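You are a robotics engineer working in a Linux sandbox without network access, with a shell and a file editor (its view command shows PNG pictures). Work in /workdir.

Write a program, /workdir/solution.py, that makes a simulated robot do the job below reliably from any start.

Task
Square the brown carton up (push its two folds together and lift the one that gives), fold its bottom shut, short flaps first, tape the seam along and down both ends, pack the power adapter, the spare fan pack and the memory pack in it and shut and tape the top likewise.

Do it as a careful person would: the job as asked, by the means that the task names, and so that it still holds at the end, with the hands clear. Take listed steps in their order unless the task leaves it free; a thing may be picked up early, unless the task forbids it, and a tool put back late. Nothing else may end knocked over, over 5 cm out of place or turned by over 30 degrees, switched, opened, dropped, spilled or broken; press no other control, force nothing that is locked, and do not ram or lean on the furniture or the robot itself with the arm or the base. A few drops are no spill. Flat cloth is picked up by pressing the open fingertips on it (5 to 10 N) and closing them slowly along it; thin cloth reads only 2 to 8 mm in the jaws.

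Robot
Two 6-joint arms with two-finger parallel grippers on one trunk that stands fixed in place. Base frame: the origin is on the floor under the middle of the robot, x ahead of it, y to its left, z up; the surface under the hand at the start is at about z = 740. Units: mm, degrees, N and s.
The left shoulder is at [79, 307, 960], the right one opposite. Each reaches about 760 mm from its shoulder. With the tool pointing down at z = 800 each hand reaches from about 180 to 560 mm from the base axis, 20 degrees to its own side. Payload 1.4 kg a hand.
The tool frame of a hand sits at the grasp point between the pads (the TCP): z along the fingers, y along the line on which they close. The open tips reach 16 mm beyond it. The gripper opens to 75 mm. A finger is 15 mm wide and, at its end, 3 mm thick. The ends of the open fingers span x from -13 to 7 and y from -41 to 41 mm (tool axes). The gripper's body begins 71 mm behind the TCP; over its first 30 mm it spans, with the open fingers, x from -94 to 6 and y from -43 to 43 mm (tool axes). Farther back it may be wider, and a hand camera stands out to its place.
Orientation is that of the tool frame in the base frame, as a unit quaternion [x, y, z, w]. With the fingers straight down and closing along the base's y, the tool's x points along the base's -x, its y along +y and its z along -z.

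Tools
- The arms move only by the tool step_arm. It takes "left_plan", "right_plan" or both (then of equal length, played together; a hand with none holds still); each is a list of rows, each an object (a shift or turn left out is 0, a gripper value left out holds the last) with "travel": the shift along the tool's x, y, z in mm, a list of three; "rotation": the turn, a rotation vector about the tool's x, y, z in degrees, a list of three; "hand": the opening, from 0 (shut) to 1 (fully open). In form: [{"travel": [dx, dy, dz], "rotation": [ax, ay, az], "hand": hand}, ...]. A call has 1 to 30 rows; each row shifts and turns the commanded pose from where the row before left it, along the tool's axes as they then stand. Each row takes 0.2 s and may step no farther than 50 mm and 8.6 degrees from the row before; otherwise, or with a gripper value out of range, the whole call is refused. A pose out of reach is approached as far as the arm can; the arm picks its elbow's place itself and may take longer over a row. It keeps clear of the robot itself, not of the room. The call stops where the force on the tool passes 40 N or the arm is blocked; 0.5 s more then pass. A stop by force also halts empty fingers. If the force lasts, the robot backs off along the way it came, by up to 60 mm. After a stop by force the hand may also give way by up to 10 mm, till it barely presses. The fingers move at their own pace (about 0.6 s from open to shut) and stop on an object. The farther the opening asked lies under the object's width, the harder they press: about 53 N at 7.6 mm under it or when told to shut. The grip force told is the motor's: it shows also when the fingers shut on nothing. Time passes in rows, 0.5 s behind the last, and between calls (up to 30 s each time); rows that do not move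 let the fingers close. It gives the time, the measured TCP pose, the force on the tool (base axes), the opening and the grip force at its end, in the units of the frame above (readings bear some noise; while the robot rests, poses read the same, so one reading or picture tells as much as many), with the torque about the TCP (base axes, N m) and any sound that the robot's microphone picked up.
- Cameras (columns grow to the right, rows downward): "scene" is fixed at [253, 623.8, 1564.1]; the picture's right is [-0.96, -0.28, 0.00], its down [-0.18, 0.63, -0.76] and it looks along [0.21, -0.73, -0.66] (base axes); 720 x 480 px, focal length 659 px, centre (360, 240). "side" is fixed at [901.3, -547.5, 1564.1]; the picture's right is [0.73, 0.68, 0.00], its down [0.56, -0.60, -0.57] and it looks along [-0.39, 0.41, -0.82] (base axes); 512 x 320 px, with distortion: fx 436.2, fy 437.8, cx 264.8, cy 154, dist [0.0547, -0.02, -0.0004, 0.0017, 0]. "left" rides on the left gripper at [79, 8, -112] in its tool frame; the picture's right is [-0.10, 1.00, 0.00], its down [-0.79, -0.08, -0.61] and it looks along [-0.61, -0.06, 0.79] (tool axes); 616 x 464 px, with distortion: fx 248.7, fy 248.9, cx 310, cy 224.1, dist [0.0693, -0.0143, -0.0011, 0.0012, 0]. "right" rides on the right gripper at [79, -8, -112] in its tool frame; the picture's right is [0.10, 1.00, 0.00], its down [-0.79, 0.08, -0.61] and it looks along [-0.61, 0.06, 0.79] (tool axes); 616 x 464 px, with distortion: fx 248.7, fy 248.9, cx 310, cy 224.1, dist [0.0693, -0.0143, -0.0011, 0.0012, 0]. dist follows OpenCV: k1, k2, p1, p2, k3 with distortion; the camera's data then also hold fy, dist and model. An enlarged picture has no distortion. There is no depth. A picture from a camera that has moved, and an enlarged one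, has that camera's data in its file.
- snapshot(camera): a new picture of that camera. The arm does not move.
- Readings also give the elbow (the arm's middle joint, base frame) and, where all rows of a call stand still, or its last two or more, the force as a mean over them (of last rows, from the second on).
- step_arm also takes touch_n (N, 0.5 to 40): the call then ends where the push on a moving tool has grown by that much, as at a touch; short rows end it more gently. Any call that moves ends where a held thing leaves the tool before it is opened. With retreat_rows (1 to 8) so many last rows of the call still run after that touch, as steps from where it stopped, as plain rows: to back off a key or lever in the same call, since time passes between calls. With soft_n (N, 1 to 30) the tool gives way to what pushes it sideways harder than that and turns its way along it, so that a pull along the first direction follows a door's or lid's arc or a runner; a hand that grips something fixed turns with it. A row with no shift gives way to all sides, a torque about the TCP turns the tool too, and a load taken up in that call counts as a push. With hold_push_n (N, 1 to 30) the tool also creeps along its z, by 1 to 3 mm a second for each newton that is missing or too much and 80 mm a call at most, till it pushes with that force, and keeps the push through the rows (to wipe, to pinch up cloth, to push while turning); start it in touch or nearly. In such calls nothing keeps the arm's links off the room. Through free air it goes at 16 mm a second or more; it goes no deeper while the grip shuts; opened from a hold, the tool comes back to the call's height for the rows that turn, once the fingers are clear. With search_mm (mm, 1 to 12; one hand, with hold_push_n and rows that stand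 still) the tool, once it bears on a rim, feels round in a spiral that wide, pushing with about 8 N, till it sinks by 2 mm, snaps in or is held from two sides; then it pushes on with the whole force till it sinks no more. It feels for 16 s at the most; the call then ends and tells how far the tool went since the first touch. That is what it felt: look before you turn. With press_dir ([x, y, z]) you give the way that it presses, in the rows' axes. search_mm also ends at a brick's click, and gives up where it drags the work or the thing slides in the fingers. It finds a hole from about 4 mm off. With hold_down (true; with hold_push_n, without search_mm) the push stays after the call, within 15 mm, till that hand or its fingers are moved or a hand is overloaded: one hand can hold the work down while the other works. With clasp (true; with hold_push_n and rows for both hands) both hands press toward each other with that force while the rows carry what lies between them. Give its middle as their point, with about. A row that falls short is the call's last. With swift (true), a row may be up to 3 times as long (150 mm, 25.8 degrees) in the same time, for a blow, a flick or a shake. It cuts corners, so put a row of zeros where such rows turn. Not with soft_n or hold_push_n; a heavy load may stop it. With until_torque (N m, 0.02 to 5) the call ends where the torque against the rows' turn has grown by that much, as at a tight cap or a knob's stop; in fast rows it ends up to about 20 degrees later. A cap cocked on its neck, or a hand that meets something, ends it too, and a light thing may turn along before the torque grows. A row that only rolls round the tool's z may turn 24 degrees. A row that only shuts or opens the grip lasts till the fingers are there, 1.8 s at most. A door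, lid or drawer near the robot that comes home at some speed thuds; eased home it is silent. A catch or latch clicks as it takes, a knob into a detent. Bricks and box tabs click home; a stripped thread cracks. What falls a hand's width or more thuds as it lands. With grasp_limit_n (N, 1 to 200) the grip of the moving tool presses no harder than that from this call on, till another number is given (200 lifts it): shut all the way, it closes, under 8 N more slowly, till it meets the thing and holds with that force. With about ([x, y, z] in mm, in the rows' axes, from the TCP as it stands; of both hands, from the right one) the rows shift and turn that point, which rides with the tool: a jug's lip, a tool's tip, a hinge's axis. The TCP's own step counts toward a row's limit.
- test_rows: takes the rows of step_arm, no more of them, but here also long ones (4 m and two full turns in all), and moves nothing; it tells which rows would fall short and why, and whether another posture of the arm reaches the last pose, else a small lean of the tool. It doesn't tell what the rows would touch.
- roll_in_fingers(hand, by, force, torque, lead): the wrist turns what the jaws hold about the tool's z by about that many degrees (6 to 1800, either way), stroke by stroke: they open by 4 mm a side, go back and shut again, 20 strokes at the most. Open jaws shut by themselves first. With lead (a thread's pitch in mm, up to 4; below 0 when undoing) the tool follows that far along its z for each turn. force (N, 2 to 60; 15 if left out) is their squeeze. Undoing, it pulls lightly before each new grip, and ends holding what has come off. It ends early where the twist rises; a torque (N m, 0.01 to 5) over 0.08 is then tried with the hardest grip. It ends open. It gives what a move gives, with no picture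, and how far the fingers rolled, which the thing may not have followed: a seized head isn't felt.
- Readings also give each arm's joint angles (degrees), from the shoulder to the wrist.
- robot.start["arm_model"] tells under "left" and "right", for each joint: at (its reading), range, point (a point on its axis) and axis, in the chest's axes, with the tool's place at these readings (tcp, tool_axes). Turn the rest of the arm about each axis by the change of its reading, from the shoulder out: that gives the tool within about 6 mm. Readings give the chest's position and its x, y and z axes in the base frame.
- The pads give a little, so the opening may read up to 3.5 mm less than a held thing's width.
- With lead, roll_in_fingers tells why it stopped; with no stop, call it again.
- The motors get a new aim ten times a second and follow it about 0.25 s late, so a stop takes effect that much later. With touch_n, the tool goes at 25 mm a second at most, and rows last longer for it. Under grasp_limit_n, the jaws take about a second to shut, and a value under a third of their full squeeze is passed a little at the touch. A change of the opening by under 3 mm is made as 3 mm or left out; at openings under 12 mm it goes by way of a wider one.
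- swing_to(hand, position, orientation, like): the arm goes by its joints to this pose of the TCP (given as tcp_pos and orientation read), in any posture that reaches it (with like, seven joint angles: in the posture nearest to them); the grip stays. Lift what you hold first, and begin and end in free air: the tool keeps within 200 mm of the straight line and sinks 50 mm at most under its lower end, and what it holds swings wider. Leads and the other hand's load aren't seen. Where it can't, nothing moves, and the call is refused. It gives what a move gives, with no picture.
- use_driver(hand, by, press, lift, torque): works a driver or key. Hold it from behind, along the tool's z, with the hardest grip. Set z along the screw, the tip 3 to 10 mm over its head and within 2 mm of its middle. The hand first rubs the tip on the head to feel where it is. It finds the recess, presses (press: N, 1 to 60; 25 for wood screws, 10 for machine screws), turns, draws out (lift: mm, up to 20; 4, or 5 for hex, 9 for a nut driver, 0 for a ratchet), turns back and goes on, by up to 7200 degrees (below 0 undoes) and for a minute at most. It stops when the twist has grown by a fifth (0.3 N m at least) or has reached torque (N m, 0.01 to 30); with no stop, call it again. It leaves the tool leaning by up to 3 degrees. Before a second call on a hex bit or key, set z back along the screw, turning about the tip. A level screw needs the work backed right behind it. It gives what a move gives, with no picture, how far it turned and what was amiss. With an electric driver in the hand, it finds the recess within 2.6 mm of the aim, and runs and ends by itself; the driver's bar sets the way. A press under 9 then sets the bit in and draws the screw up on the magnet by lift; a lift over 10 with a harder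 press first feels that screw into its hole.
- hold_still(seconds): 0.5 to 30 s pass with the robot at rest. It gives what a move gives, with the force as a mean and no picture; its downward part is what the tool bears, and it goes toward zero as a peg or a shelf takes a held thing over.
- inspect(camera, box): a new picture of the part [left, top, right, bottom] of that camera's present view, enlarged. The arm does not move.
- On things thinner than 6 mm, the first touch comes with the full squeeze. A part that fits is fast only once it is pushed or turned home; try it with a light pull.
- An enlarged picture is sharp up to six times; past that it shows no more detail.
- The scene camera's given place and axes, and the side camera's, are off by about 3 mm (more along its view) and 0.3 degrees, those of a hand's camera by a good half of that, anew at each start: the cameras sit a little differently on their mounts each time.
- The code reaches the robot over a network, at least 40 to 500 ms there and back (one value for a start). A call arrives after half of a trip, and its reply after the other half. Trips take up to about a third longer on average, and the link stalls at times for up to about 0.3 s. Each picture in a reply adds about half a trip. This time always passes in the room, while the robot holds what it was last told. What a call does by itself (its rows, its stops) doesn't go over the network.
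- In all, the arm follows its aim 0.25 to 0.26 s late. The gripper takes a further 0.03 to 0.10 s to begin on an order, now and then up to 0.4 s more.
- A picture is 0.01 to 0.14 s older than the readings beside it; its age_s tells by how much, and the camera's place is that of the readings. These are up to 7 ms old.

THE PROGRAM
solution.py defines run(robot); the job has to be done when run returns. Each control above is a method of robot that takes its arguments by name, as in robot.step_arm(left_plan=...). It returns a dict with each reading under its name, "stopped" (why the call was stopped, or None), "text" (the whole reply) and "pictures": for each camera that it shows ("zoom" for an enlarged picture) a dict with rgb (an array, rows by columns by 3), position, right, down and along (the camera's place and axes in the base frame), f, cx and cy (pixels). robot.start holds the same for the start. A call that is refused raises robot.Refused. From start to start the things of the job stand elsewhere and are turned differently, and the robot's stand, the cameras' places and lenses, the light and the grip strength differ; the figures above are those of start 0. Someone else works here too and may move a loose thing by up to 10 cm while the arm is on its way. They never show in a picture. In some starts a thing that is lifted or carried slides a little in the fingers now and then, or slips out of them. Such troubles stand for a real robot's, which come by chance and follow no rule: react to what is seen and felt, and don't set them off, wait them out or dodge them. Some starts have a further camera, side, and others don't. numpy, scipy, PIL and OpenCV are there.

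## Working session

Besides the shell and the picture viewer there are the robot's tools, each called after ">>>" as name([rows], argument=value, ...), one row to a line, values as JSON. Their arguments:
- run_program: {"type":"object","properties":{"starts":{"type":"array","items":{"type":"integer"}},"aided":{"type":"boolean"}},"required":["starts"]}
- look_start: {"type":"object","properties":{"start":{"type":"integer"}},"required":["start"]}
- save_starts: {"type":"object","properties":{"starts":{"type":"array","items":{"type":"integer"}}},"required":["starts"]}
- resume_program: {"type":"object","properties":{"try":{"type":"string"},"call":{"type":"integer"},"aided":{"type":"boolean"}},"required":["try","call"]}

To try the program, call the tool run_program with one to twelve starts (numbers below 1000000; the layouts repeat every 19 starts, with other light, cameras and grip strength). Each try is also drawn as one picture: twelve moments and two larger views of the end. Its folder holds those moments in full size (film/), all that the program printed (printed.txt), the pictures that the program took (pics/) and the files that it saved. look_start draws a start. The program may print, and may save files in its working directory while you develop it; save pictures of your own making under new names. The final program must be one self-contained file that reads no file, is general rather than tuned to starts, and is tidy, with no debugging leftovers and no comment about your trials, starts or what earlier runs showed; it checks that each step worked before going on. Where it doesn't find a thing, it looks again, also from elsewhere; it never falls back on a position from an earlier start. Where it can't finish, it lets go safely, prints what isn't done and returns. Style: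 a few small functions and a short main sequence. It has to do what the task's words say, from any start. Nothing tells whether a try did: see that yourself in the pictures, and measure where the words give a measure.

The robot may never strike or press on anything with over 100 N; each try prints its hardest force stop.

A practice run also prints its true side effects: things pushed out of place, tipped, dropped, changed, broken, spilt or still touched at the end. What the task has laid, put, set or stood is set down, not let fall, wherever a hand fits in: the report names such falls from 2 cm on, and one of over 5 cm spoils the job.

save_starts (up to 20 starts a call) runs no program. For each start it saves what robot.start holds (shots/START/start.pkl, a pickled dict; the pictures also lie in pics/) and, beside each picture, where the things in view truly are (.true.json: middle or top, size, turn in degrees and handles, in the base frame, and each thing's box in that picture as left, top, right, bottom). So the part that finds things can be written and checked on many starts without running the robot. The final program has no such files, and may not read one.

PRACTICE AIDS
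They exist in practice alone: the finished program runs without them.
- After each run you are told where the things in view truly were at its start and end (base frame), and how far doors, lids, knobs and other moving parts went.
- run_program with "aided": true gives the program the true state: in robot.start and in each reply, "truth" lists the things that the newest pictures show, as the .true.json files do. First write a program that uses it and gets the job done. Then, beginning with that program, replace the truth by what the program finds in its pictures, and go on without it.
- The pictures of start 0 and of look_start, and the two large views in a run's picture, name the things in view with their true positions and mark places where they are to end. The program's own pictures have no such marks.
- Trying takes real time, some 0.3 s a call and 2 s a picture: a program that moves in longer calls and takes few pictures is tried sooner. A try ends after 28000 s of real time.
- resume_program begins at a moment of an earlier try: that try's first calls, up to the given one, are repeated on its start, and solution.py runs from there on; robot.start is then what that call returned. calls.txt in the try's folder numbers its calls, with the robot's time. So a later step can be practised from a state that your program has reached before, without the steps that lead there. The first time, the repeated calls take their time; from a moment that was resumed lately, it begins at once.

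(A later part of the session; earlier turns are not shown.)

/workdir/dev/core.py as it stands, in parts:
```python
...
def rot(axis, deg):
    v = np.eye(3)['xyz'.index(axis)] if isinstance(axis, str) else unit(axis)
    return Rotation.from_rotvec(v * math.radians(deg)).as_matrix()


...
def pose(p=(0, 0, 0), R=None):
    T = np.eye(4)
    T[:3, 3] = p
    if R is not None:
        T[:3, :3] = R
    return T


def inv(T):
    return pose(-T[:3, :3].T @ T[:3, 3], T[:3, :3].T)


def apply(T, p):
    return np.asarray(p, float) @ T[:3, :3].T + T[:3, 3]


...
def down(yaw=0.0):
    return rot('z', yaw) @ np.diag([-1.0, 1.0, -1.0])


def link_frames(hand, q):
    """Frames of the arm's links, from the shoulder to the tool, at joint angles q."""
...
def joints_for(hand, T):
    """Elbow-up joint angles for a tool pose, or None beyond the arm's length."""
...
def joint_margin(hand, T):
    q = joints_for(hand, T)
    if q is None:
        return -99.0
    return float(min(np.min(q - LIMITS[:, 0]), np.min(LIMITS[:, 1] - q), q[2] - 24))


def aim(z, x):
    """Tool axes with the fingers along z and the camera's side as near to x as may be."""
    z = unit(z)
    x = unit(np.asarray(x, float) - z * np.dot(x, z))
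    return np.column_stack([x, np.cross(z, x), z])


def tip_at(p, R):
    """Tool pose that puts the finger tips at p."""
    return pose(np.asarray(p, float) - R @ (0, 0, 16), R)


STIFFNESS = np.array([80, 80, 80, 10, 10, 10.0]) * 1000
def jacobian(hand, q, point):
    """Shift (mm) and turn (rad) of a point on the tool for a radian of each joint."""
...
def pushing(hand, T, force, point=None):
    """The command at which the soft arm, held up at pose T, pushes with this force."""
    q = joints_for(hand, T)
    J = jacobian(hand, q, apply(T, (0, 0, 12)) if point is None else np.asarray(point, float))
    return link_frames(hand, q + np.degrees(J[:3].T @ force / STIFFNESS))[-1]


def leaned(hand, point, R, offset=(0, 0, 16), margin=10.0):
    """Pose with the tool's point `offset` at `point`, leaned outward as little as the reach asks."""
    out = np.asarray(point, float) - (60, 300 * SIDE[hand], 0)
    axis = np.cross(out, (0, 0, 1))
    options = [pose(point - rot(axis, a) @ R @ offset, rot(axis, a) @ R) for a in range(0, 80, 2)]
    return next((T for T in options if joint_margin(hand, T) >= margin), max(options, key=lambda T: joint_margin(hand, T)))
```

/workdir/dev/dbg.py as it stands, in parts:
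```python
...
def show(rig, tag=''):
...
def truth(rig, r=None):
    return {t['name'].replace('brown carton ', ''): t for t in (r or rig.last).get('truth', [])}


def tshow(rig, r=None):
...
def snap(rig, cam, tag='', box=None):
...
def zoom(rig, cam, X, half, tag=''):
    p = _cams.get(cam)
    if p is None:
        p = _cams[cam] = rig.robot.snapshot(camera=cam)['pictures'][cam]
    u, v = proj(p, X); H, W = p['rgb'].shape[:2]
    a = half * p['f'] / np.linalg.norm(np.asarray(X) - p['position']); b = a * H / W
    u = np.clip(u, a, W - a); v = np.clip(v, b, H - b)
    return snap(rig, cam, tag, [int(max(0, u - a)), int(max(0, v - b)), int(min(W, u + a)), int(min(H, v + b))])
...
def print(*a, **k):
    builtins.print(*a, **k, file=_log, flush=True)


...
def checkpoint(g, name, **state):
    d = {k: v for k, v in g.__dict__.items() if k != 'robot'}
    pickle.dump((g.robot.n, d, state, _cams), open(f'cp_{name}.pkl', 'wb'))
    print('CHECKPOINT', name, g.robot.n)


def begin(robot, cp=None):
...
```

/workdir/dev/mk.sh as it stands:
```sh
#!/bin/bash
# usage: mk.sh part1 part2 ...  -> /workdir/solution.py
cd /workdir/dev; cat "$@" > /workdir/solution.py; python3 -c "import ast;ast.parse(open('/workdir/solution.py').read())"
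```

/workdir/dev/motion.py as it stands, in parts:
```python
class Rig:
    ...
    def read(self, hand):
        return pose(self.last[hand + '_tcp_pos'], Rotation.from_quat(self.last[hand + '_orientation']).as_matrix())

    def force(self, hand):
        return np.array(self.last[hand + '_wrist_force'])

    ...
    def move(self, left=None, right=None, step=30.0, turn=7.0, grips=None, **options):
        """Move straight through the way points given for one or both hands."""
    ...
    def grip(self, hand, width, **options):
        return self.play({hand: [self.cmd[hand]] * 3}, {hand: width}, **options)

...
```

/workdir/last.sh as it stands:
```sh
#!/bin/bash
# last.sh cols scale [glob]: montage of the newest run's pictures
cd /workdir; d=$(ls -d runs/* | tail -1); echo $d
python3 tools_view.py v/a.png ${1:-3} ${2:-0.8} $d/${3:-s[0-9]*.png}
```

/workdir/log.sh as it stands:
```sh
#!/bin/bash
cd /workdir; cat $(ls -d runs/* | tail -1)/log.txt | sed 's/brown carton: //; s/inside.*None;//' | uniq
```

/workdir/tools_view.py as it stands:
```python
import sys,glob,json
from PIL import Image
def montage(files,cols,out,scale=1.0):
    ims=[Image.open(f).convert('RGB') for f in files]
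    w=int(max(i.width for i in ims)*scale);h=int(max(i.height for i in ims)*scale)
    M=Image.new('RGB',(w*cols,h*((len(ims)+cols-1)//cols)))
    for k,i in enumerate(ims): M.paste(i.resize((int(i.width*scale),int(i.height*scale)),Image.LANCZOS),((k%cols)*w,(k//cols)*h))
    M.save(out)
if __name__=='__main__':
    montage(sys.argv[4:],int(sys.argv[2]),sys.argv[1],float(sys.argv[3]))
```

View /workdir/v/a.png

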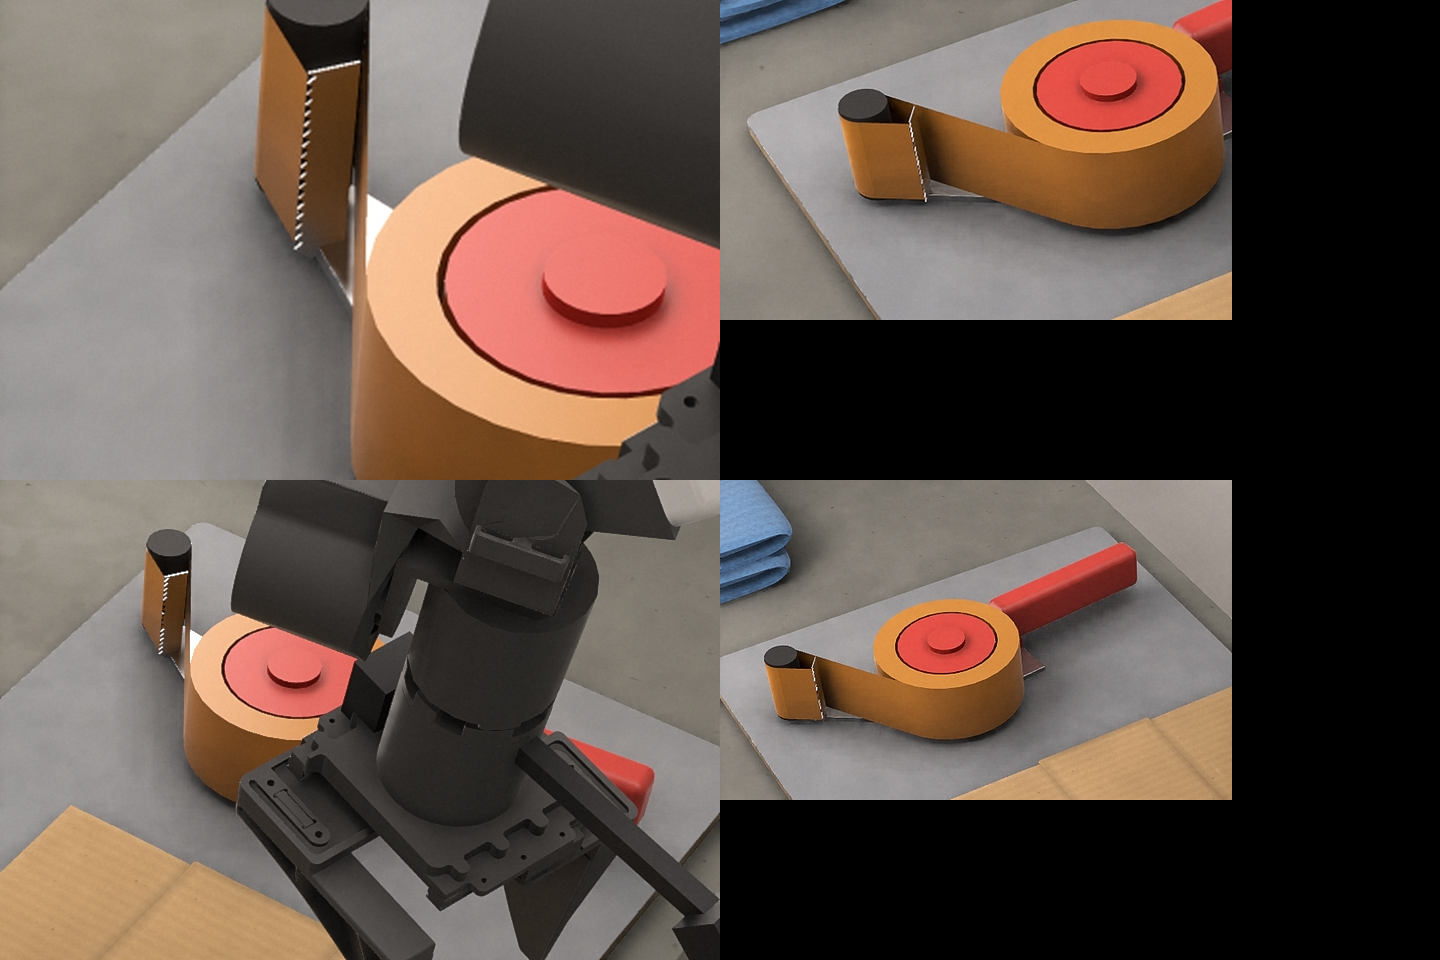

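View /workdir/runs/002_start6/card.png

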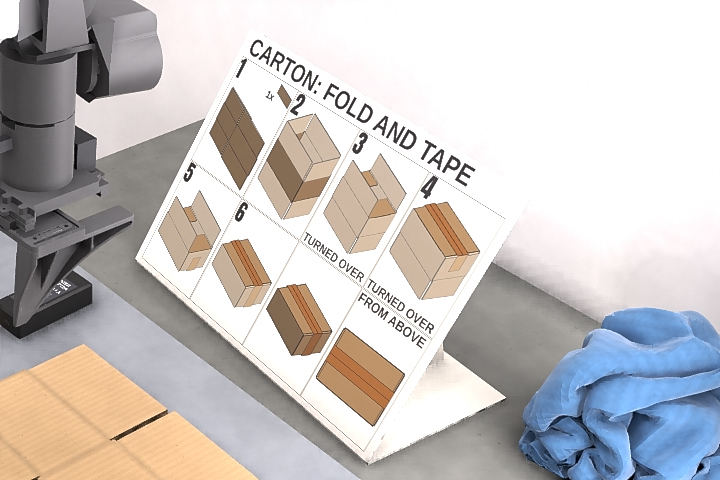

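```bash
cd /workdir/dev; cat > e7.py <<'E'

ROLLER = np.array([141.5, -50.5, 0])
def run(robot):
    g, _ = begin(robot)
    G = pose((456, -488, 777), rot('z', 6))
    al = math.radians(40)
    HOLD = tip_at((-48, -17.5, -15), aim((math.sin(al), 0, -math.cos(al)), (-1, 0, 0)))
    T = G @ HOLD
    print(joints_for('right', T))
    g.move(right=pose((-20, 0, 100)) @ T, grips={'right': 60}); show(g)
    g.move(right=pose((0, 0, 3)) @ T, step=15); show(g)
    zoom(g, 'side', G[:3, 3], 200, 'a')
    g.grip('right', 0); show(g)
    checkpoint(g, 'held', HOLD=HOLD, G=G)
    g.move(right=pose((0, 0, 60)) @ T, step=10); show(g)
    tshow(g, zoom(g, 'side', G[:3, 3], 200, 'b'))
    snap(g, 'right')
    g.move(right=pose((0, 0, 200)) @ T, step=20); show(g)
    for nose in (45, 70):
        R = rot('y', nose) @ rot('x', 90)
        Gn = pose(np.array([500, -230, 820]) - R @ ROLLER, R)
        print(joints_for('right', Gn @ HOLD))
        g.move(right=Gn @ HOLD, step=20, turn=5); show(g)
        r = zoom(g, 'side', (430, -230, 900), 300, 'c'); print(truth(g, r).get('red tape gun'), Gn[:3, 3])
        r = snap(g, 'right'); print(truth(g, r).get('red tape gun'))
        checkpoint(g, f'nose{nose}', HOLD=HOLD, G=G)
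E
./mk.sh core.py motion.py dbg.py e7.py
```

```text
(no output)
```

>>> run_program(starts=[23], aided=true)

```text
start 23: the program ran to its end; ended at 20 s after 14 calls; force stops 0; side effects: pk gun is still touched; picture: runs/014_start23/film.png
truly, at the start (base frame, mm): brown carton middle [430.0, -105.0, 750.0], turned -90.0 degrees; power adapter middle [544.0, 69.0, 763.0], turned -1.0 degrees; brown carton inside top [390.0, -105.0, 826.0], turned -90.0 degrees; spare fan pack middle [401.0, 140.0, 761.0], turned 161.0 degrees; memory pack middle [487.0, 242.0, 758.0], turned -82.0 degrees; brown carton back bottom flap middle [346.0, -255.0, 759.0], turned to 0.0 degrees (shut 90.0, open 0.0); brown carton front bottom flap middle [346.0, -105.0, 750.0], turned to 0.0 degrees (shut 90.0, open 0.0); brown carton left bottom flap middle [350.0, -70.0, 756.0], turned to 0.0 degrees (shut 90.0, open 0.0); brown carton back wall middle [430.0, -255.0, 759.0], turned to 178.0 degrees (shut 90.0, open 0.0); brown carton left wall middle [430.0, -70.0, 756.0], turned to 2.0 degrees (shut 90.0, open 0.0); grey work board middle [460.0, -180.0, 744.0], turned -90.0 degrees; brown carton back top flap middle [514.0, -255.0, 759.0], turned to 0.0 degrees (shut 90.0, open 0.0); brown carton front top flap middle [514.0, -105.0, 750.0], turned to 0.0 degrees (shut 90.0, open 0.0); brown carton left top flap middle [510.0, -70.0, 756.0], turned to 0.0 degrees (shut 90.0, open 0.0); red tape gun middle [456.0, -488.0, 777.0], turned 6.0 degrees
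truly, at the end (base frame, mm): brown carton middle [430.0, -105.0, 750.0], turned -90.0 degrees; power adapter middle [544.0, 69.0, 763.0], turned -1.0 degrees; brown carton inside top [390.0, -105.0, 826.0], turned -90.0 degrees; spare fan pack middle [401.0, 140.0, 761.0], turned 161.0 degrees; memory pack middle [487.0, 242.0, 758.0], turned -82.0 degrees; red tape gun middle [491.0, -237.0, 951.0], turned -11.0 degrees; brown carton back wall middle [430.0, -255.0, 759.0], turned to 178.0 degrees (shut 90.0, open 0.0); brown carton back top flap middle [514.0, -255.0, 759.0], turned to 0.0 degrees (shut 90.0, open 0.0); grey work board middle [460.0, -180.0, 744.0], turned -90.0 degrees; brown carton back bottom flap middle [346.0, -255.0, 759.0], turned to 0.0 degrees (shut 90.0, open 0.0); brown carton front top flap middle [514.0, -105.0, 750.0], turned to 0.0 degrees (shut 90.0, open 0.0); brown carton left wall middle [430.0, -70.0, 756.0], turned to 2.0 degrees (shut 90.0, open 0.0); brown carton left top flap middle [510.0, -70.0, 756.0], turned to 0.0 degrees (shut 90.0, open 0.0); brown carton front bottom flap middle [346.0, -105.0, 750.0], turned to 0.0 degrees (shut 90.0, open 0.0); brown carton left bottom flap middle [350.0, -70.0, 756.0], turned to 0.0 degrees (shut 90.0, open 0.0); carton leaflet middle [796.0, -71.0, 873.0], turned -81.0 degrees
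truly, parts that move: brown carton back bottom flap turns from 90 (shut) to 0 (open) degrees: 0 at the start, 0 to 0 on the way, 0 at the end; brown carton front bottom flap turns from 90 (shut) to 0 (open) degrees: 0 at the start, 0 to 0 on the way, 0 at the end; brown carton left bottom flap turns from 90 (shut) to 0 (open) degrees: 0 at the start, 0 to 0 on the way, 0 at the end; brown carton back wall turns from 90 (shut) to 0 (open) degrees: 178 at the start, 178 to 178 on the way, 178 at the end; brown carton left wall turns from 90 (shut) to 0 (open) degrees: 2 at the start, 2 to 2 on the way, 2 at the end; brown carton back top flap turns from 90 (shut) to 0 (open) degrees: 0 at the start, 0 to 0 on the way, 0 at the end; brown carton front top flap turns from 90 (shut) to 0 (open) degrees: 0 at the start, 0 to 0 on the way, 0 at the end; brown carton left top flap turns from 90 (shut) to 0 (open) degrees: 0 at the start, 0 to 0 on the way, 0 at the end
```

```bash
cd /workdir; ./log.sh; ./last.sh 3 0.9
```

```text
[-39.4  29.4 125.5  -5.4  62.8 -37.8]
 t=3.2 | l [265.4 458.3 959.7] err [ 0.1 -0.2  0. ] [0. 0. 0.] F [ 0.2 -0.6  0.9] w 74.9 | r [ 377.2 -510.   875.1] err [-2.7  1.5  0.8] [ 0.1  0.4 -0.2] F [-0.8  1.4 -0.1] w 60.0 
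 t=5.3 | l [265.3 458.4 959.7] err [ 0.  -0.1  0. ] [0. 0. 0.] F [0.  0.6 0.6] w 74.9 | r [ 400.6 -513.9  780.3] err [ 0.7 -2.4  3. ] [-0.2 -0.2  0. ] F [0.  0.1 1. ] w 60.0 
 t=7.2 | l [265.3 458.4 959.7] err [ 0.  -0.1  0. ] [0. 0. 0.] F [-0.1 -0.1  0.2] w 74.9 | r [ 401.2 -515.   780.7] err [ 1.3 -3.5  3.4] [-0.5 -0.5  0.3] F [-2.2  1.1  1.4] w 21.7 
CHECKPOINT held 4
 t=9.0 | l [265.3 458.4 959.7] err [ 0.  -0.1  0. ] [0. 0. 0.] F [0.5 0.4 0.4] w 74.9 | r [ 380.2 -504.8  815.2] err [-19.7   6.7 -19.1] [ 1.6  4.9 -0.8] F [ 0.   1.4 -5.4] w 21.7 
     [430.0, -105.0, 750.0] y-90.0 t0;  red tape gun: [436.0, -482.0, 808.0] y3.0 t7; babo=0 bato=0 bawa=178 frbo=0 frto=0 lebo=0 lewa=2
 t=11.9 | l [265.3 458.5 959.7] err [0. 0. 0.] [0. 0. 0.] F [ 0.4 -0.8 -0.5] w 74.9 | r [ 384.2 -508.8  951. ] err [-15.7   2.7 -23.3] [ 1.7  5.3 -1. ] F [-0.8  1.9 -6.1] w 21.7 
[-17.1   2.2 130.1  23.   30.   65.5]
 t=16.7 | l [265.3 458.5 959.7] err [0. 0. 0.] [0. 0. 0.] F [0.4 1.4 0.1] w 74.9 | r [ 378.4 -232.9  963.1] err [ -3.7  -5.6 -21.5] [-2.5  5.7 -2. ] F [ 1.4 -1.4 -4.8] w 21.7 
{'name': 'red tape gun', 'centre': [428.0, -237.0, 931.0], 'size': [307.0, 125.0, 58.0], 'yaw': -5.0, 'tilt': 89, 'foot_top_z': [770.0, 1091.0], 'handles': [[359.0, -232.0, 995.0]]} [ 435.7 -230.   955.8]
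{'name': 'red tape gun', 'centre': [428.0, -237.0, 931.0], 'size': [307.0, 125.0, 58.0], 'yaw': -5.0, 'tilt': 89, 'foot_top_z': [770.0, 1091.0], 'handles': [[359.0, -232.0, 995.0]]}
CHECKPOINT nose45 11
[-12.4  24.9  87.5  62.8  37.3  70.6]
 t=19.2 | l [265.3 458.4 959.7] err [ 0.  -0.1  0. ] [0. 0. 0.] F [-0.4  0.1  0.1] w 74.9 | r [ 457.1 -232.1  999.4] err [ -5.6  -4.8 -19.6] [-2.9  3.4 -0.4] F [-2.7  0.3 -4.7] w 21.7 
{'name': 'red tape gun', 'centre': [491.0, -237.0, 951.0], 'size': [307.0, 125.0, 58.0], 'yaw': -11.0, 'tilt': 88, 'foot_top_z': [786.0, 1116.0], 'handles': [[452.0, -232.0, 1037.0]]} [ 499.1 -230.   970.2]
{'name': 'red tape gun', 'centre': [491.0, -237.0, 951.0], 'size': [307.0, 125.0, 58.0], 'yaw': -11.0, 'tilt': 88, 'foot_top_z': [786.0, 1116.0], 'handles': [[452.0, -232.0, 1037.0]]}
CHECKPOINT nose70 14
runs/014_start23
```

View /workdir/v/a.png

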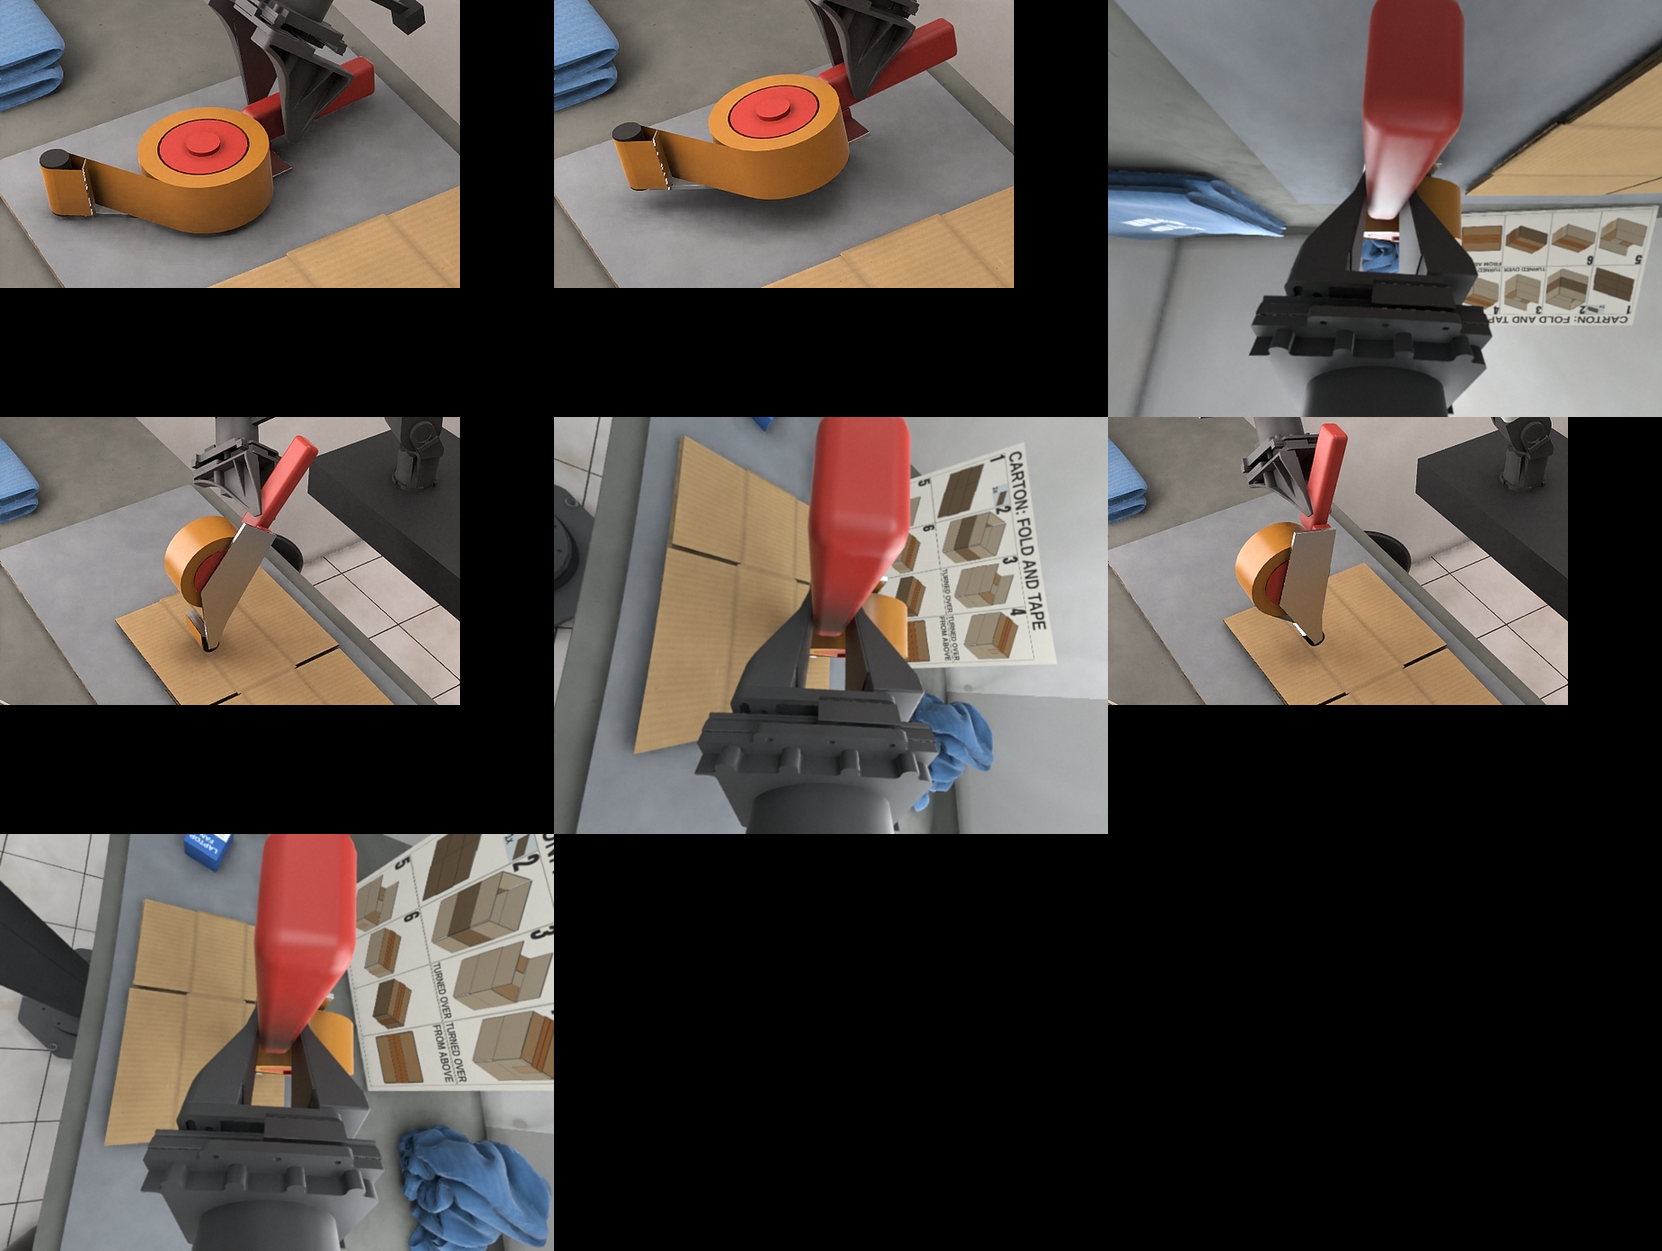

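```bash
cd /workdir/dev; cat > gunx.py <<'E'

ROLLER = np.array([141.5, -50.5, 0])
def gun_cmd(G, HOLD, F=(0, 0, 0)):
    T = G @ HOLD
    q = joints_for('right', T)
    assert joint_margin('right', T) > 0, q
    tau = jacobian('right', q, apply(G, (20, -5, -3)))[:3].T @ (0, 0, 5.2) + jacobian('right', q, apply(G, ROLLER))[:3].T @ F
    return link_frames('right', q + np.degrees(tau / STIFFNESS))[-1]
def gun_at(p, nose, yaw=0):
    R = rot('z', yaw) @ rot('y', nose) @ rot('x', 90)
    return pose(np.array(p) - R @ ROLLER, R)
def gshow(g, HOLD, tag=''):
    G = g.read('right') @ inv(HOLD); T = truth(g); t = T.get('red tape gun', {}); c = T.get('brown carton', {})
    print(tag, 'roller', apply(G, ROLLER), 'nose', round(math.degrees(math.atan2(-G[2, 0], G[2, 1]))), 'F', g.force('right'), 'L', g.read('left')[:3, 3], g.force('left'), 'gun', t.get('centre'), G[:3, 3], 'c', c.get('centre'), c.get('yaw'),
          [l for l in g.last['text'].split('\n') if not l.startswith(('time', 'left_', 'right_', 'chest', 'left j', 'right j', 'taken'))])
E
cat > e8.py <<'E'
def run(robot):
    g, s = begin(robot, ('014', 'nose45')); HOLD = s['HOLD']
    A = leaned('left', np.array([430, -50, 760]), down(-30))
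    g.move(pose((0, 0, 80)) @ A, gun_cmd(gun_at((520, -230, 800), 50), HOLD), grips={'left': 0}); gshow(g, HOLD)
    g.move(left=pushing('left', A, (0, 0, -10)), step=10); gshow(g, HOLD)
    g.move(right=gun_cmd(gun_at((520, -230, 772), 50), HOLD), step=5); gshow(g, HOLD)
    g.move(right=gun_cmd(gun_at((520, -230, 772), 50), HOLD, (0, 0, -4)), step=5); gshow(g, HOLD)
    zoom(g, 'side', (450, -230, 780), 130, 'a')
    for x in range(500, 359, -20):
        g.move(right=gun_cmd(gun_at((x, -230, 772), 50), HOLD, (0, 0, -4)), step=5); gshow(g, HOLD, x)
        if x in (460, 400, 360): zoom(g, 'side', (450, -230, 780), 130, 'b')
    checkpoint(g, 'run', HOLD=HOLD)
    print(truth(g).keys())
E
./mk.sh core.py motion.py dbg.py gunx.py e8.py
```

```text
(no output)
```

>>> resume_program(try="014_start23", call=11, aided=true)

```text
start 23: the program ran to its end; ended at 41 s after 16 calls; force stops 0; side effects: parcel left is still touched; pk gun is still touched; picture: runs/015_start23/film.png
truly, at the start (base frame, mm): brown carton middle [430.0, -105.0, 750.0], turned -90.0 degrees; power adapter middle [544.0, 69.0, 763.0], turned -1.0 degrees; brown carton inside top [390.0, -105.0, 826.0], turned -90.0 degrees; spare fan pack middle [401.0, 140.0, 761.0], turned 161.0 degrees; memory pack middle [487.0, 242.0, 758.0], turned -82.0 degrees; brown carton back bottom flap middle [346.0, -255.0, 759.0], turned to 0.0 degrees (shut 90.0, open 0.0); brown carton front bottom flap middle [346.0, -105.0, 750.0], turned to 0.0 degrees (shut 90.0, open 0.0); brown carton left bottom flap middle [350.0, -70.0, 756.0], turned to 0.0 degrees (shut 90.0, open 0.0); brown carton back wall middle [430.0, -255.0, 759.0], turned to 178.0 degrees (shut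 90.0, open 0.0); brown carton left wall middle [430.0, -70.0, 756.0], turned to 2.0 degrees (shut 90.0, open 0.0); grey work board middle [460.0, -180.0, 744.0], turned -90.0 degrees; brown carton back top flap middle [514.0, -255.0, 759.0], turned to 0.0 degrees (shut 90.0, open 0.0); brown carton front top flap middle [514.0, -105.0, 750.0], turned to 0.0 degrees (shut 90.0, open 0.0); brown carton left top flap middle [510.0, -70.0, 756.0], turned to 0.0 degrees (shut 90.0, open 0.0); red tape gun middle [456.0, -488.0, 777.0], turned 6.0 degrees
truly, at the end (base frame, mm): brown carton middle [430.0, -105.0, 750.0], turned -90.0 degrees; power adapter middle [544.0, 69.0, 763.0], turned -1.0 degrees; brown carton inside top [390.0, -105.0, 826.0], turned -90.0 degrees; spare fan pack middle [401.0, 140.0, 761.0], turned 161.0 degrees; memory pack middle [487.0, 242.0, 758.0], turned -82.0 degrees; brown carton left wall middle [430.0, -70.0, 756.0], turned to 2.0 degrees (shut 90.0, open 0.0); brown carton left bottom flap middle [350.0, -70.0, 756.0], turned to 0.0 degrees (shut 90.0, open 0.0); red tape gun middle [313.0, -229.0, 915.0], turned -1.0 degrees; brown carton left top flap middle [510.0, -70.0, 756.0], turned to 0.0 degrees (shut 90.0, open 0.0); brown carton front bottom flap middle [346.0, -105.0, 750.0], turned to 0.0 degrees (shut 90.0, open 0.0); brown carton front top flap middle [514.0, -105.0, 750.0], turned to 0.0 degrees (shut 90.0, open 0.0); grey work board middle [460.0, -180.0, 744.0], turned -90.0 degrees; brown carton back bottom flap middle [346.0, -255.0, 759.0], turned to 0.5 degrees (shut 90.0, open 0.0); brown carton back wall middle [430.0, -255.0, 759.0], turned to 178.0 degrees (shut 90.0, open 0.0); brown carton back top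 flap middle [514.0, -255.0, 759.0], turned to 0.5 degrees (shut 90.0, open 0.0); carton leaflet middle [796.0, -71.0, 873.0], turned -81.0 degrees
truly, parts that move: brown carton back bottom flap turns from 90 (shut) to 0 (open) degrees: 0 at the start, 0 to 0.5 on the way, 0.5 at the end; brown carton front bottom flap turns from 90 (shut) to 0 (open) degrees: 0 at the start, 0 to 0 on the way, 0 at the end; brown carton left bottom flap turns from 90 (shut) to 0 (open) degrees: 0 at the start, 0 to 0 on the way, 0 at the end; brown carton back wall turns from 90 (shut) to 0 (open) degrees: 178 at the start, 178 to 178 on the way, 178 at the end; brown carton left wall turns from 90 (shut) to 0 (open) degrees: 2 at the start, 2 to 2 on the way, 2 at the end; brown carton back top flap turns from 90 (shut) to 0 (open) degrees: 0 at the start, 0 to 0.5 on the way, 0.5 at the end; brown carton front top flap turns from 90 (shut) to 0 (open) degrees: 0 at the start, 0 to 0 on the way, 0 at the end; brown carton left top flap turns from 90 (shut) to 0 (open) degrees: 0 at the start, 0 to 0 on the way, 0 at the end
```

```bash
cd /workdir; ./log.sh; ./last.sh 2 1.2
```

```text
 roller [ 523.  -230.3  806.2] nose 49 F [-0.7 -0.4 -4.3] L [431.7 -50.2 859.4] [-2.   2.3  0. ] gun [468.0, -230.0, 948.0] [ 468.7 -230.5  946.2] c [430.0, -105.0, 750.0] -90.0 []
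 roller [ 523.2 -230.3  806.2] nose 49 F [-0.4  0.2 -3.9] L [418.8 -38.9 773.6] [-2.9  2.3 10.9] gun [468.0, -230.0, 948.0] [ 468.9 -230.5  946.2] c [430.0, -105.0, 750.0] -90.0 []
 roller [ 525.1 -230.2  781.1] nose 49 F [ 0.9 -0.5 -3.9] L [418.9 -38.8 773.7] [0.4 0.8 9.8] gun [470.0, -230.0, 923.0] [ 470.3 -230.3  921. ] c [430.0, -105.0, 750.0] -90.0 []
 roller [ 517.9 -231.8  771.8] nose 50 F [ 0.8 -0.9 -0.4] L [419.  -38.8 773.7] [-1.2 -0.8 10.2] gun [466.0, -230.0, 916.0] [ 466.7 -231.1  913. ] c [430.0, -105.0, 750.0] -90.0 []
500 roller [ 503.9 -230.2  771.9] nose 50 F [ 1.9 -1.   0.5] L [419.  -38.9 773.7] [-0.3  1.2  9.2] gun [451.0, -227.0, 915.0] [ 451.1 -229.5  912.5] c [430.0, -105.0, 750.0] -90.0 []
480 roller [ 484.4 -230.8  771.9] nose 50 F [ 0.9 -0.3 -0.9] L [418.9 -38.9 773.7] [ 0.8  1.1 10.8] gun [431.0, -228.0, 915.0] [ 431.  -230.2  912.3] c [430.0, -105.0, 750.0] -90.0 []
460 roller [ 462.4 -230.5  772. ] nose 50 F [ 1.1  0.6 -2. ] L [419.  -38.9 773.7] [-1.4 -0.3 10.3] gun [410.0, -227.0, 916.0] [ 409.8 -229.9  912.7] c [430.0, -105.0, 750.0] -90.0 []
440 roller [ 443.2 -230.3  771.4] nose 50 F [ 1.5 -1.1 -1.1] L [419.  -38.9 773.7] [-0.8  1.  10.7] gun [391.0, -227.0, 915.0] [ 390.4 -229.7  912.1] c [430.0, -105.0, 750.0] -90.0 []
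420 roller [ 421.8 -231.2  771.2] nose 50 F [0.4 0.4 0.2] L [419.  -38.9 773.7] [ 0.5  0.4 10.7] gun [370.0, -227.0, 915.0] [ 369.7 -229.9  912.2] c [430.0, -105.0, 750.0] -90.0 []
400 roller [ 402.2 -231.6  771.3] nose 50 F [ 0.4 -2.3 -0.6] L [419.  -38.9 773.7] [ 0.5  0.5 10.5] gun [351.0, -228.0, 915.0] [ 349.5 -230.1  912.1] c [430.0, -105.0, 750.0] -90.0 []
380 roller [ 381.4 -231.6  770.8] nose 50 F [ 1.9  0.  -1.3] L [419.  -38.9 773.7] [-0.3 -0.1 10.5] gun [330.0, -228.0, 915.0] [ 329.  -230.4  911.6] c [430.0, -105.0, 750.0] -90.0 []
360 roller [ 362.4 -232.6  770.4] nose 50 F [ 1.5 -1.1 -0.3] L [419.  -38.9 773.7] [ 0.2  0.8 10. ] gun [313.0, -229.0, 915.0] [ 310.2 -231.   911.3] c [430.0, -105.0, 750.0] -90.0 []
CHECKPOINT run 27
dict_keys(['brown carton', 'power adapter', 'inside', 'spare fan pack', 'memory pack', 'left wall', 'left bottom flap', 'red tape gun', 'left top flap', 'front bottom flap', 'front top flap', 'grey work board', 'back bottom flap', 'back wall', 'back top flap', 'carton leaflet'])
runs/015_start23
```

View /workdir/v/a.png

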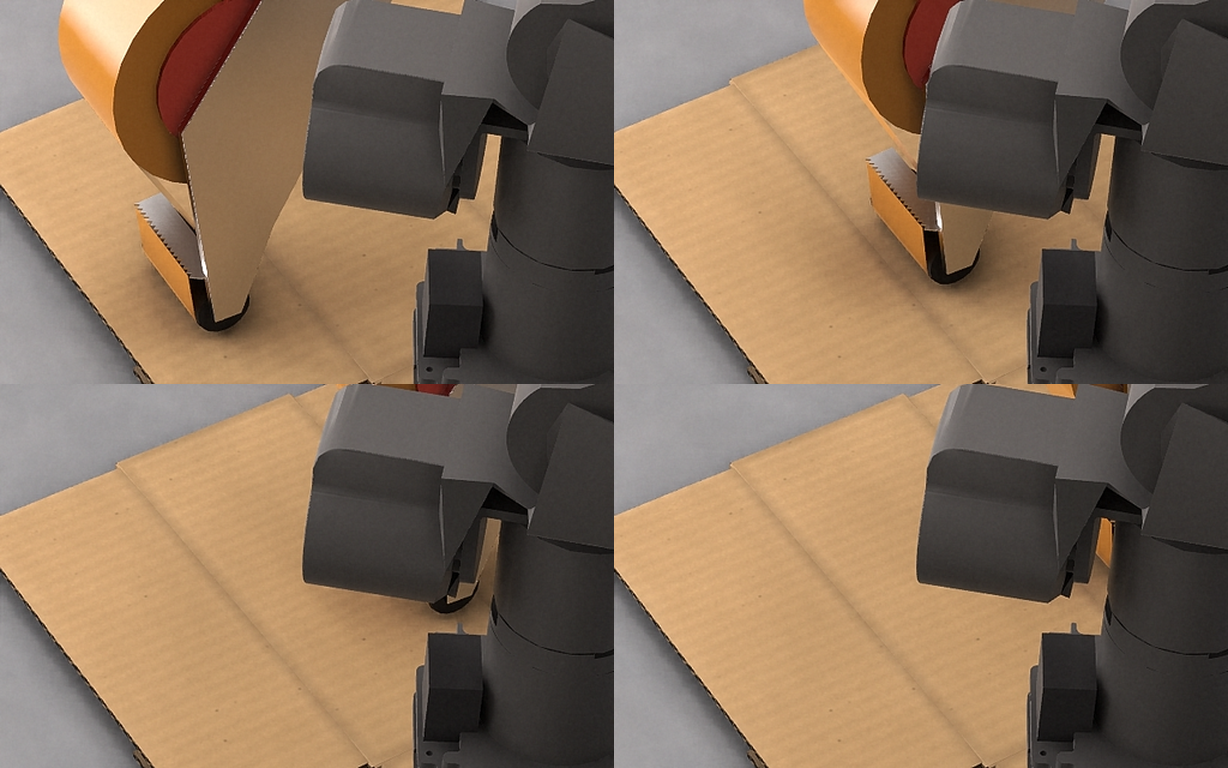

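```bash
cd /workdir/dev; cat > e8.py <<'E'
def run(robot):
    g, s = begin(robot, ('014', 'nose45')); HOLD = s['HOLD']
    A = leaned('left', np.array([430, -20, 760]), aim((0, -0.7, -1), (-1, 0, 0)))
    g.move(pose((0, 0, 80)) @ A, gun_cmd(gun_at((520, -300, 800), 50), HOLD), grips={'left': 0}); gshow(g, HOLD)
    g.move(left=pushing('left', A, (0, 0, -10)), step=10); gshow(g, HOLD)
    for nose, F, x0 in ((50, 12, 470), (90, 10, 470), (120, 8, 400)):
        if joint_margin('right', gun_at((x0, -300, 800), nose) @ HOLD) < 2: print('no', nose, joints_for('right', gun_at((x0, -300, 800), nose) @ HOLD)); continue
        g.move(right=gun_cmd(gun_at((x0, -300, 800), nose), HOLD), step=20); gshow(g, HOLD)
        g.move(right=gun_cmd(gun_at((x0, -300, 772), nose), HOLD, (0, 0, -F)), step=5); gshow(g, HOLD)
        for x in range(x0 - 20, x0 - 81, -20):
            g.move(right=gun_cmd(gun_at((x, -300, 772), nose), HOLD, (0, 0, -F)), step=5); gshow(g, HOLD, x)
        zoom(g, 'side', (430, -300, 780), 130, 'b')
        g.move(right=gun_cmd(gun_at((x, -300, 800), nose), HOLD), step=5); gshow(g, HOLD, 'up')
        zoom(g, 'side', (430, -300, 780), 130, 'b')
        checkpoint(g, f'run{nose}', HOLD=HOLD)
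E
./mk.sh core.py motion.py dbg.py gunx.py e8.py
```

```text
(no output)
```

>>> resume_program(try="014_start23", call=11, aided=true)

```text
start 23: the program ran to its end; ended at 40 s after 11 calls; force stops 0; side effects: parcel left is still touched; pk gun is still touched; picture: runs/016_start23/film.png
truly, at the start (base frame, mm): brown carton middle [430.0, -105.0, 750.0], turned -90.0 degrees; power adapter middle [544.0, 69.0, 763.0], turned -1.0 degrees; brown carton inside top [390.0, -105.0, 826.0], turned -90.0 degrees; spare fan pack middle [401.0, 140.0, 761.0], turned 161.0 degrees; memory pack middle [487.0, 242.0, 758.0], turned -82.0 degrees; brown carton back bottom flap middle [346.0, -255.0, 759.0], turned to 0.0 degrees (shut 90.0, open 0.0); brown carton front bottom flap middle [346.0, -105.0, 750.0], turned to 0.0 degrees (shut 90.0, open 0.0); brown carton left bottom flap middle [350.0, -70.0, 756.0], turned to 0.0 degrees (shut 90.0, open 0.0); brown carton back wall middle [430.0, -255.0, 759.0], turned to 178.0 degrees (shut 90.0, open 0.0); brown carton left wall middle [430.0, -70.0, 756.0], turned to 2.0 degrees (shut 90.0, open 0.0); grey work board middle [460.0, -180.0, 744.0], turned -90.0 degrees; brown carton back top flap middle [514.0, -255.0, 759.0], turned to 0.0 degrees (shut 90.0, open 0.0); brown carton front top flap middle [514.0, -105.0, 750.0], turned to 0.0 degrees (shut 90.0, open 0.0); brown carton left top flap middle [510.0, -70.0, 756.0], turned to 0.0 degrees (shut 90.0, open 0.0); red tape gun middle [456.0, -488.0, 777.0], turned 6.0 degrees
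truly, at the end (base frame, mm): brown carton middle [430.0, -106.0, 750.0], turned -90.0 degrees; power adapter middle [544.0, 69.0, 763.0], turned -1.0 degrees; brown carton inside top [391.0, -106.0, 826.0], turned -90.0 degrees; spare fan pack middle [401.0, 140.0, 761.0], turned 161.0 degrees; memory pack middle [487.0, 242.0, 758.0], turned -82.0 degrees; brown carton left wall middle [430.0, -71.0, 756.0], turned to 2.0 degrees (shut 90.0, open 0.0); red tape gun middle [339.0, -299.0, 946.0], turned 0.0 degrees; brown carton left bottom flap middle [350.0, -71.0, 756.0], turned to 0.0 degrees (shut 90.0, open 0.0); brown carton left top flap middle [510.0, -71.0, 756.0], turned to 0.0 degrees (shut 90.0, open 0.0); brown carton front bottom flap middle [346.0, -106.0, 750.0], turned to 0.0 degrees (shut 90.0, open 0.0); brown carton front top flap middle [514.0, -106.0, 750.0], turned to 0.1 degrees (shut 90.0, open 0.0); grey work board middle [460.0, -180.0, 744.0], turned -90.0 degrees; brown carton back bottom flap middle [346.0, -256.0, 759.0], turned to 0.0 degrees (shut 90.0, open 0.0); brown carton back wall middle [430.0, -256.0, 759.0], turned to 178.0 degrees (shut 90.0, open 0.0); brown carton back top flap middle [514.0, -256.0, 759.0], turned to 0.0 degrees (shut 90.0, open 0.0); carton leaflet middle [796.0, -71.0, 873.0], turned -81.0 degrees
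truly, parts that move: brown carton back bottom flap turns from 90 (shut) to 0 (open) degrees: 0 at the start, 0 to 0 on the way, 0 at the end; brown carton front bottom flap turns from 90 (shut) to 0 (open) degrees: 0 at the start, 0 to 0 on the way, 0 at the end; brown carton left bottom flap turns from 90 (shut) to 0 (open) degrees: 0 at the start, 0 to 0 on the way, 0 at the end; brown carton back wall turns from 90 (shut) to 0 (open) degrees: 178 at the start, 178 to 178 on the way, 178 at the end; brown carton left wall turns from 90 (shut) to 0 (open) degrees: 2 at the start, 2 to 2 on the way, 2 at the end; brown carton back top flap turns from 90 (shut) to 0 (open) degrees: 0 at the start, 0 to 0 on the way, 0 at the end; brown carton front top flap turns from 90 (shut) to 0 (open) degrees: 0 at the start, 0 to 0.1 on the way, 0.1 at the end; brown carton left top flap turns from 90 (shut) to 0 (open) degrees: 0 at the start, 0 to 0 on the way, 0 at the end
```

```bash
cd /workdir; ./log.sh; ./last.sh 2 1.2
```

```text
 roller [ 521.3 -297.8  805.8] nose 49 F [-0.9  2.8 -4.4] L [430.5  -8.9 855. ] [-4.5  2.3  0. ] gun [467.0, -296.0, 949.0] [ 467.2 -298.2  946. ] c [430.0, -105.0, 750.0] -90.0 []
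 roller [ 521.7 -298.2  805.9] nose 49 F [ 0.1  1.4 -4.1] L [420.4   5.7 771.2] [-5.2  4.7 14.7] gun [467.0, -297.0, 949.0] [ 467.6 -298.6  946.1] c [430.0, -105.0, 750.0] -90.0 []
 roller [ 472.6 -299.1  803.5] nose 50 F [ 1.8 -2.4 -5. ] L [420.4   5.5 771.4] [-1.5  4.9 12.2] gun [421.0, -298.0, 948.0] [ 420.2 -299.9  944.3] c [430.0, -105.0, 750.0] -90.0 []
 roller [ 453.3 -301.7  765.9] nose 53 F [-2.3  1.2 10.7] L [420.6   5.3 771.3] [-2.4  4.5 11.8] gun [413.0, -300.0, 917.0] [ 409.6 -300.4  909.6] c [430.0, -105.0, 750.0] -90.0 []
450 roller [ 448.5 -303.8  766.4] nose 51 F [ 0.6 -0.6  5.5] L [420.7   5.2 771.3] [-2.9  4.5 12.8] gun [402.0, -299.0, 915.0] [ 398.2 -301.2  907.9] c [430.0, -105.0, 750.0] -90.0 []
430 roller [ 428.7 -306.4  766.3] nose 51 F [0.6 0.3 5.2] L [420.7   5.2 771.3] [-2.4  3.9 12.7] gun [382.0, -301.0, 915.0] [ 378.2 -303.1  907.8] c [430.0, -106.0, 750.0] -90.0 []
410 roller [ 409.3 -306.1  766.3] nose 51 F [ 1.9 -1.4  5.6] L [420.6   5.1 771.3] [-2.3  3.5 13.4] gun [363.0, -301.0, 914.0] [ 358.5 -302.5  907.7] c [430.0, -106.0, 750.0] -90.0 []
390 roller [ 388.3 -306.7  766.6] nose 50 F [ 1.9 -0.4  5.4] L [420.7   5.  771.3] [-1.5  4.1 11.7] gun [342.0, -301.0, 914.0] [ 337.2 -302.9  907.8] c [430.0, -106.0, 750.0] -90.0 []
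up roller [ 388.6 -298.3  801.2] nose 50 F [-0.1  0.3 -4.9] L [420.8   4.9 771.4] [-2.3  3.  13.4] gun [340.0, -299.0, 946.0] [ 337.1 -299.6  942.3] c [430.0, -106.0, 750.0] -90.0 []
CHECKPOINT run50 22
no 90 [-19.   59.7  32.8 108.7  43.6  61.8]
no 120 None
runs/016_start23
```

View /workdir/v/a.png

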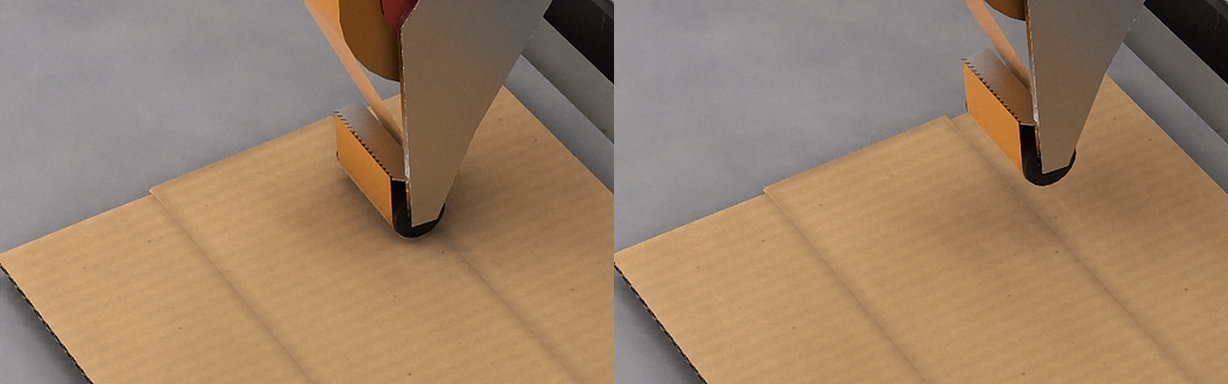

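```bash
cd /workdir/dev; cat > e8.py <<'E'
def gun2(p, m, yaw=0):
    R = rot('z', yaw) @ rot('y', m) @ rot('x', -90)
    return pose(np.array(p) - R @ ROLLER, R)
def run(robot):
    g, s = begin(robot, ('014', 'nose45')); HOLD = s['HOLD']
    A = leaned('left', np.array([430, -20, 760]), aim((0, -0.7, -1), (-1, 0, 0)))
    R = rot('y', 20)
    g.move(right=gun_cmd(pose(np.array([500, -320, 900]) - R @ ROLLER, R), HOLD))
    print(joints_for('right', gun2((420, -320, 800), 41) @ HOLD))
    g.move(pose((0, 0, 80)) @ A, gun_cmd(gun2((420, -320, 800), 41), HOLD), grips={'left': 0}); gshow(g, HOLD)
    g.move(left=pushing('left', A, (0, 0, -10)), step=10); gshow(g, HOLD)
    checkpoint(g, 'ready', HOLD=HOLD)
    g.move(right=gun_cmd(gun2((420, -320, 772), 41), HOLD, (0, 0, -8)), step=5); gshow(g, HOLD)
    zoom(g, 'scene', (430, -320, 780), 130, 'b')
    for m in (50, 60):
        g.move(right=gun_cmd(gun2((420, -320, 772), m), HOLD, (0, 0, -8)), step=5, turn=2); gshow(g, HOLD)
    for x in range(440, 501, 20):
        g.move(right=gun_cmd(gun2((x, -320, 772), 60), HOLD, (0, 0, -6)), step=5); gshow(g, HOLD, x)
    zoom(g, 'side', (430, -320, 780), 130, 'b'); zoom(g, 'scene', (430, -320, 780), 130, 'b')
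    checkpoint(g, 'run', HOLD=HOLD)
    g.move(right=gun_cmd(gun2((x, -320, 800), 60), HOLD), step=5); gshow(g, HOLD, 'up')
    zoom(g, 'side', (430, -320, 780), 130, 'b')
E
./mk.sh core.py motion.py dbg.py gunx.py e8.py
```

```text
(no output)
```

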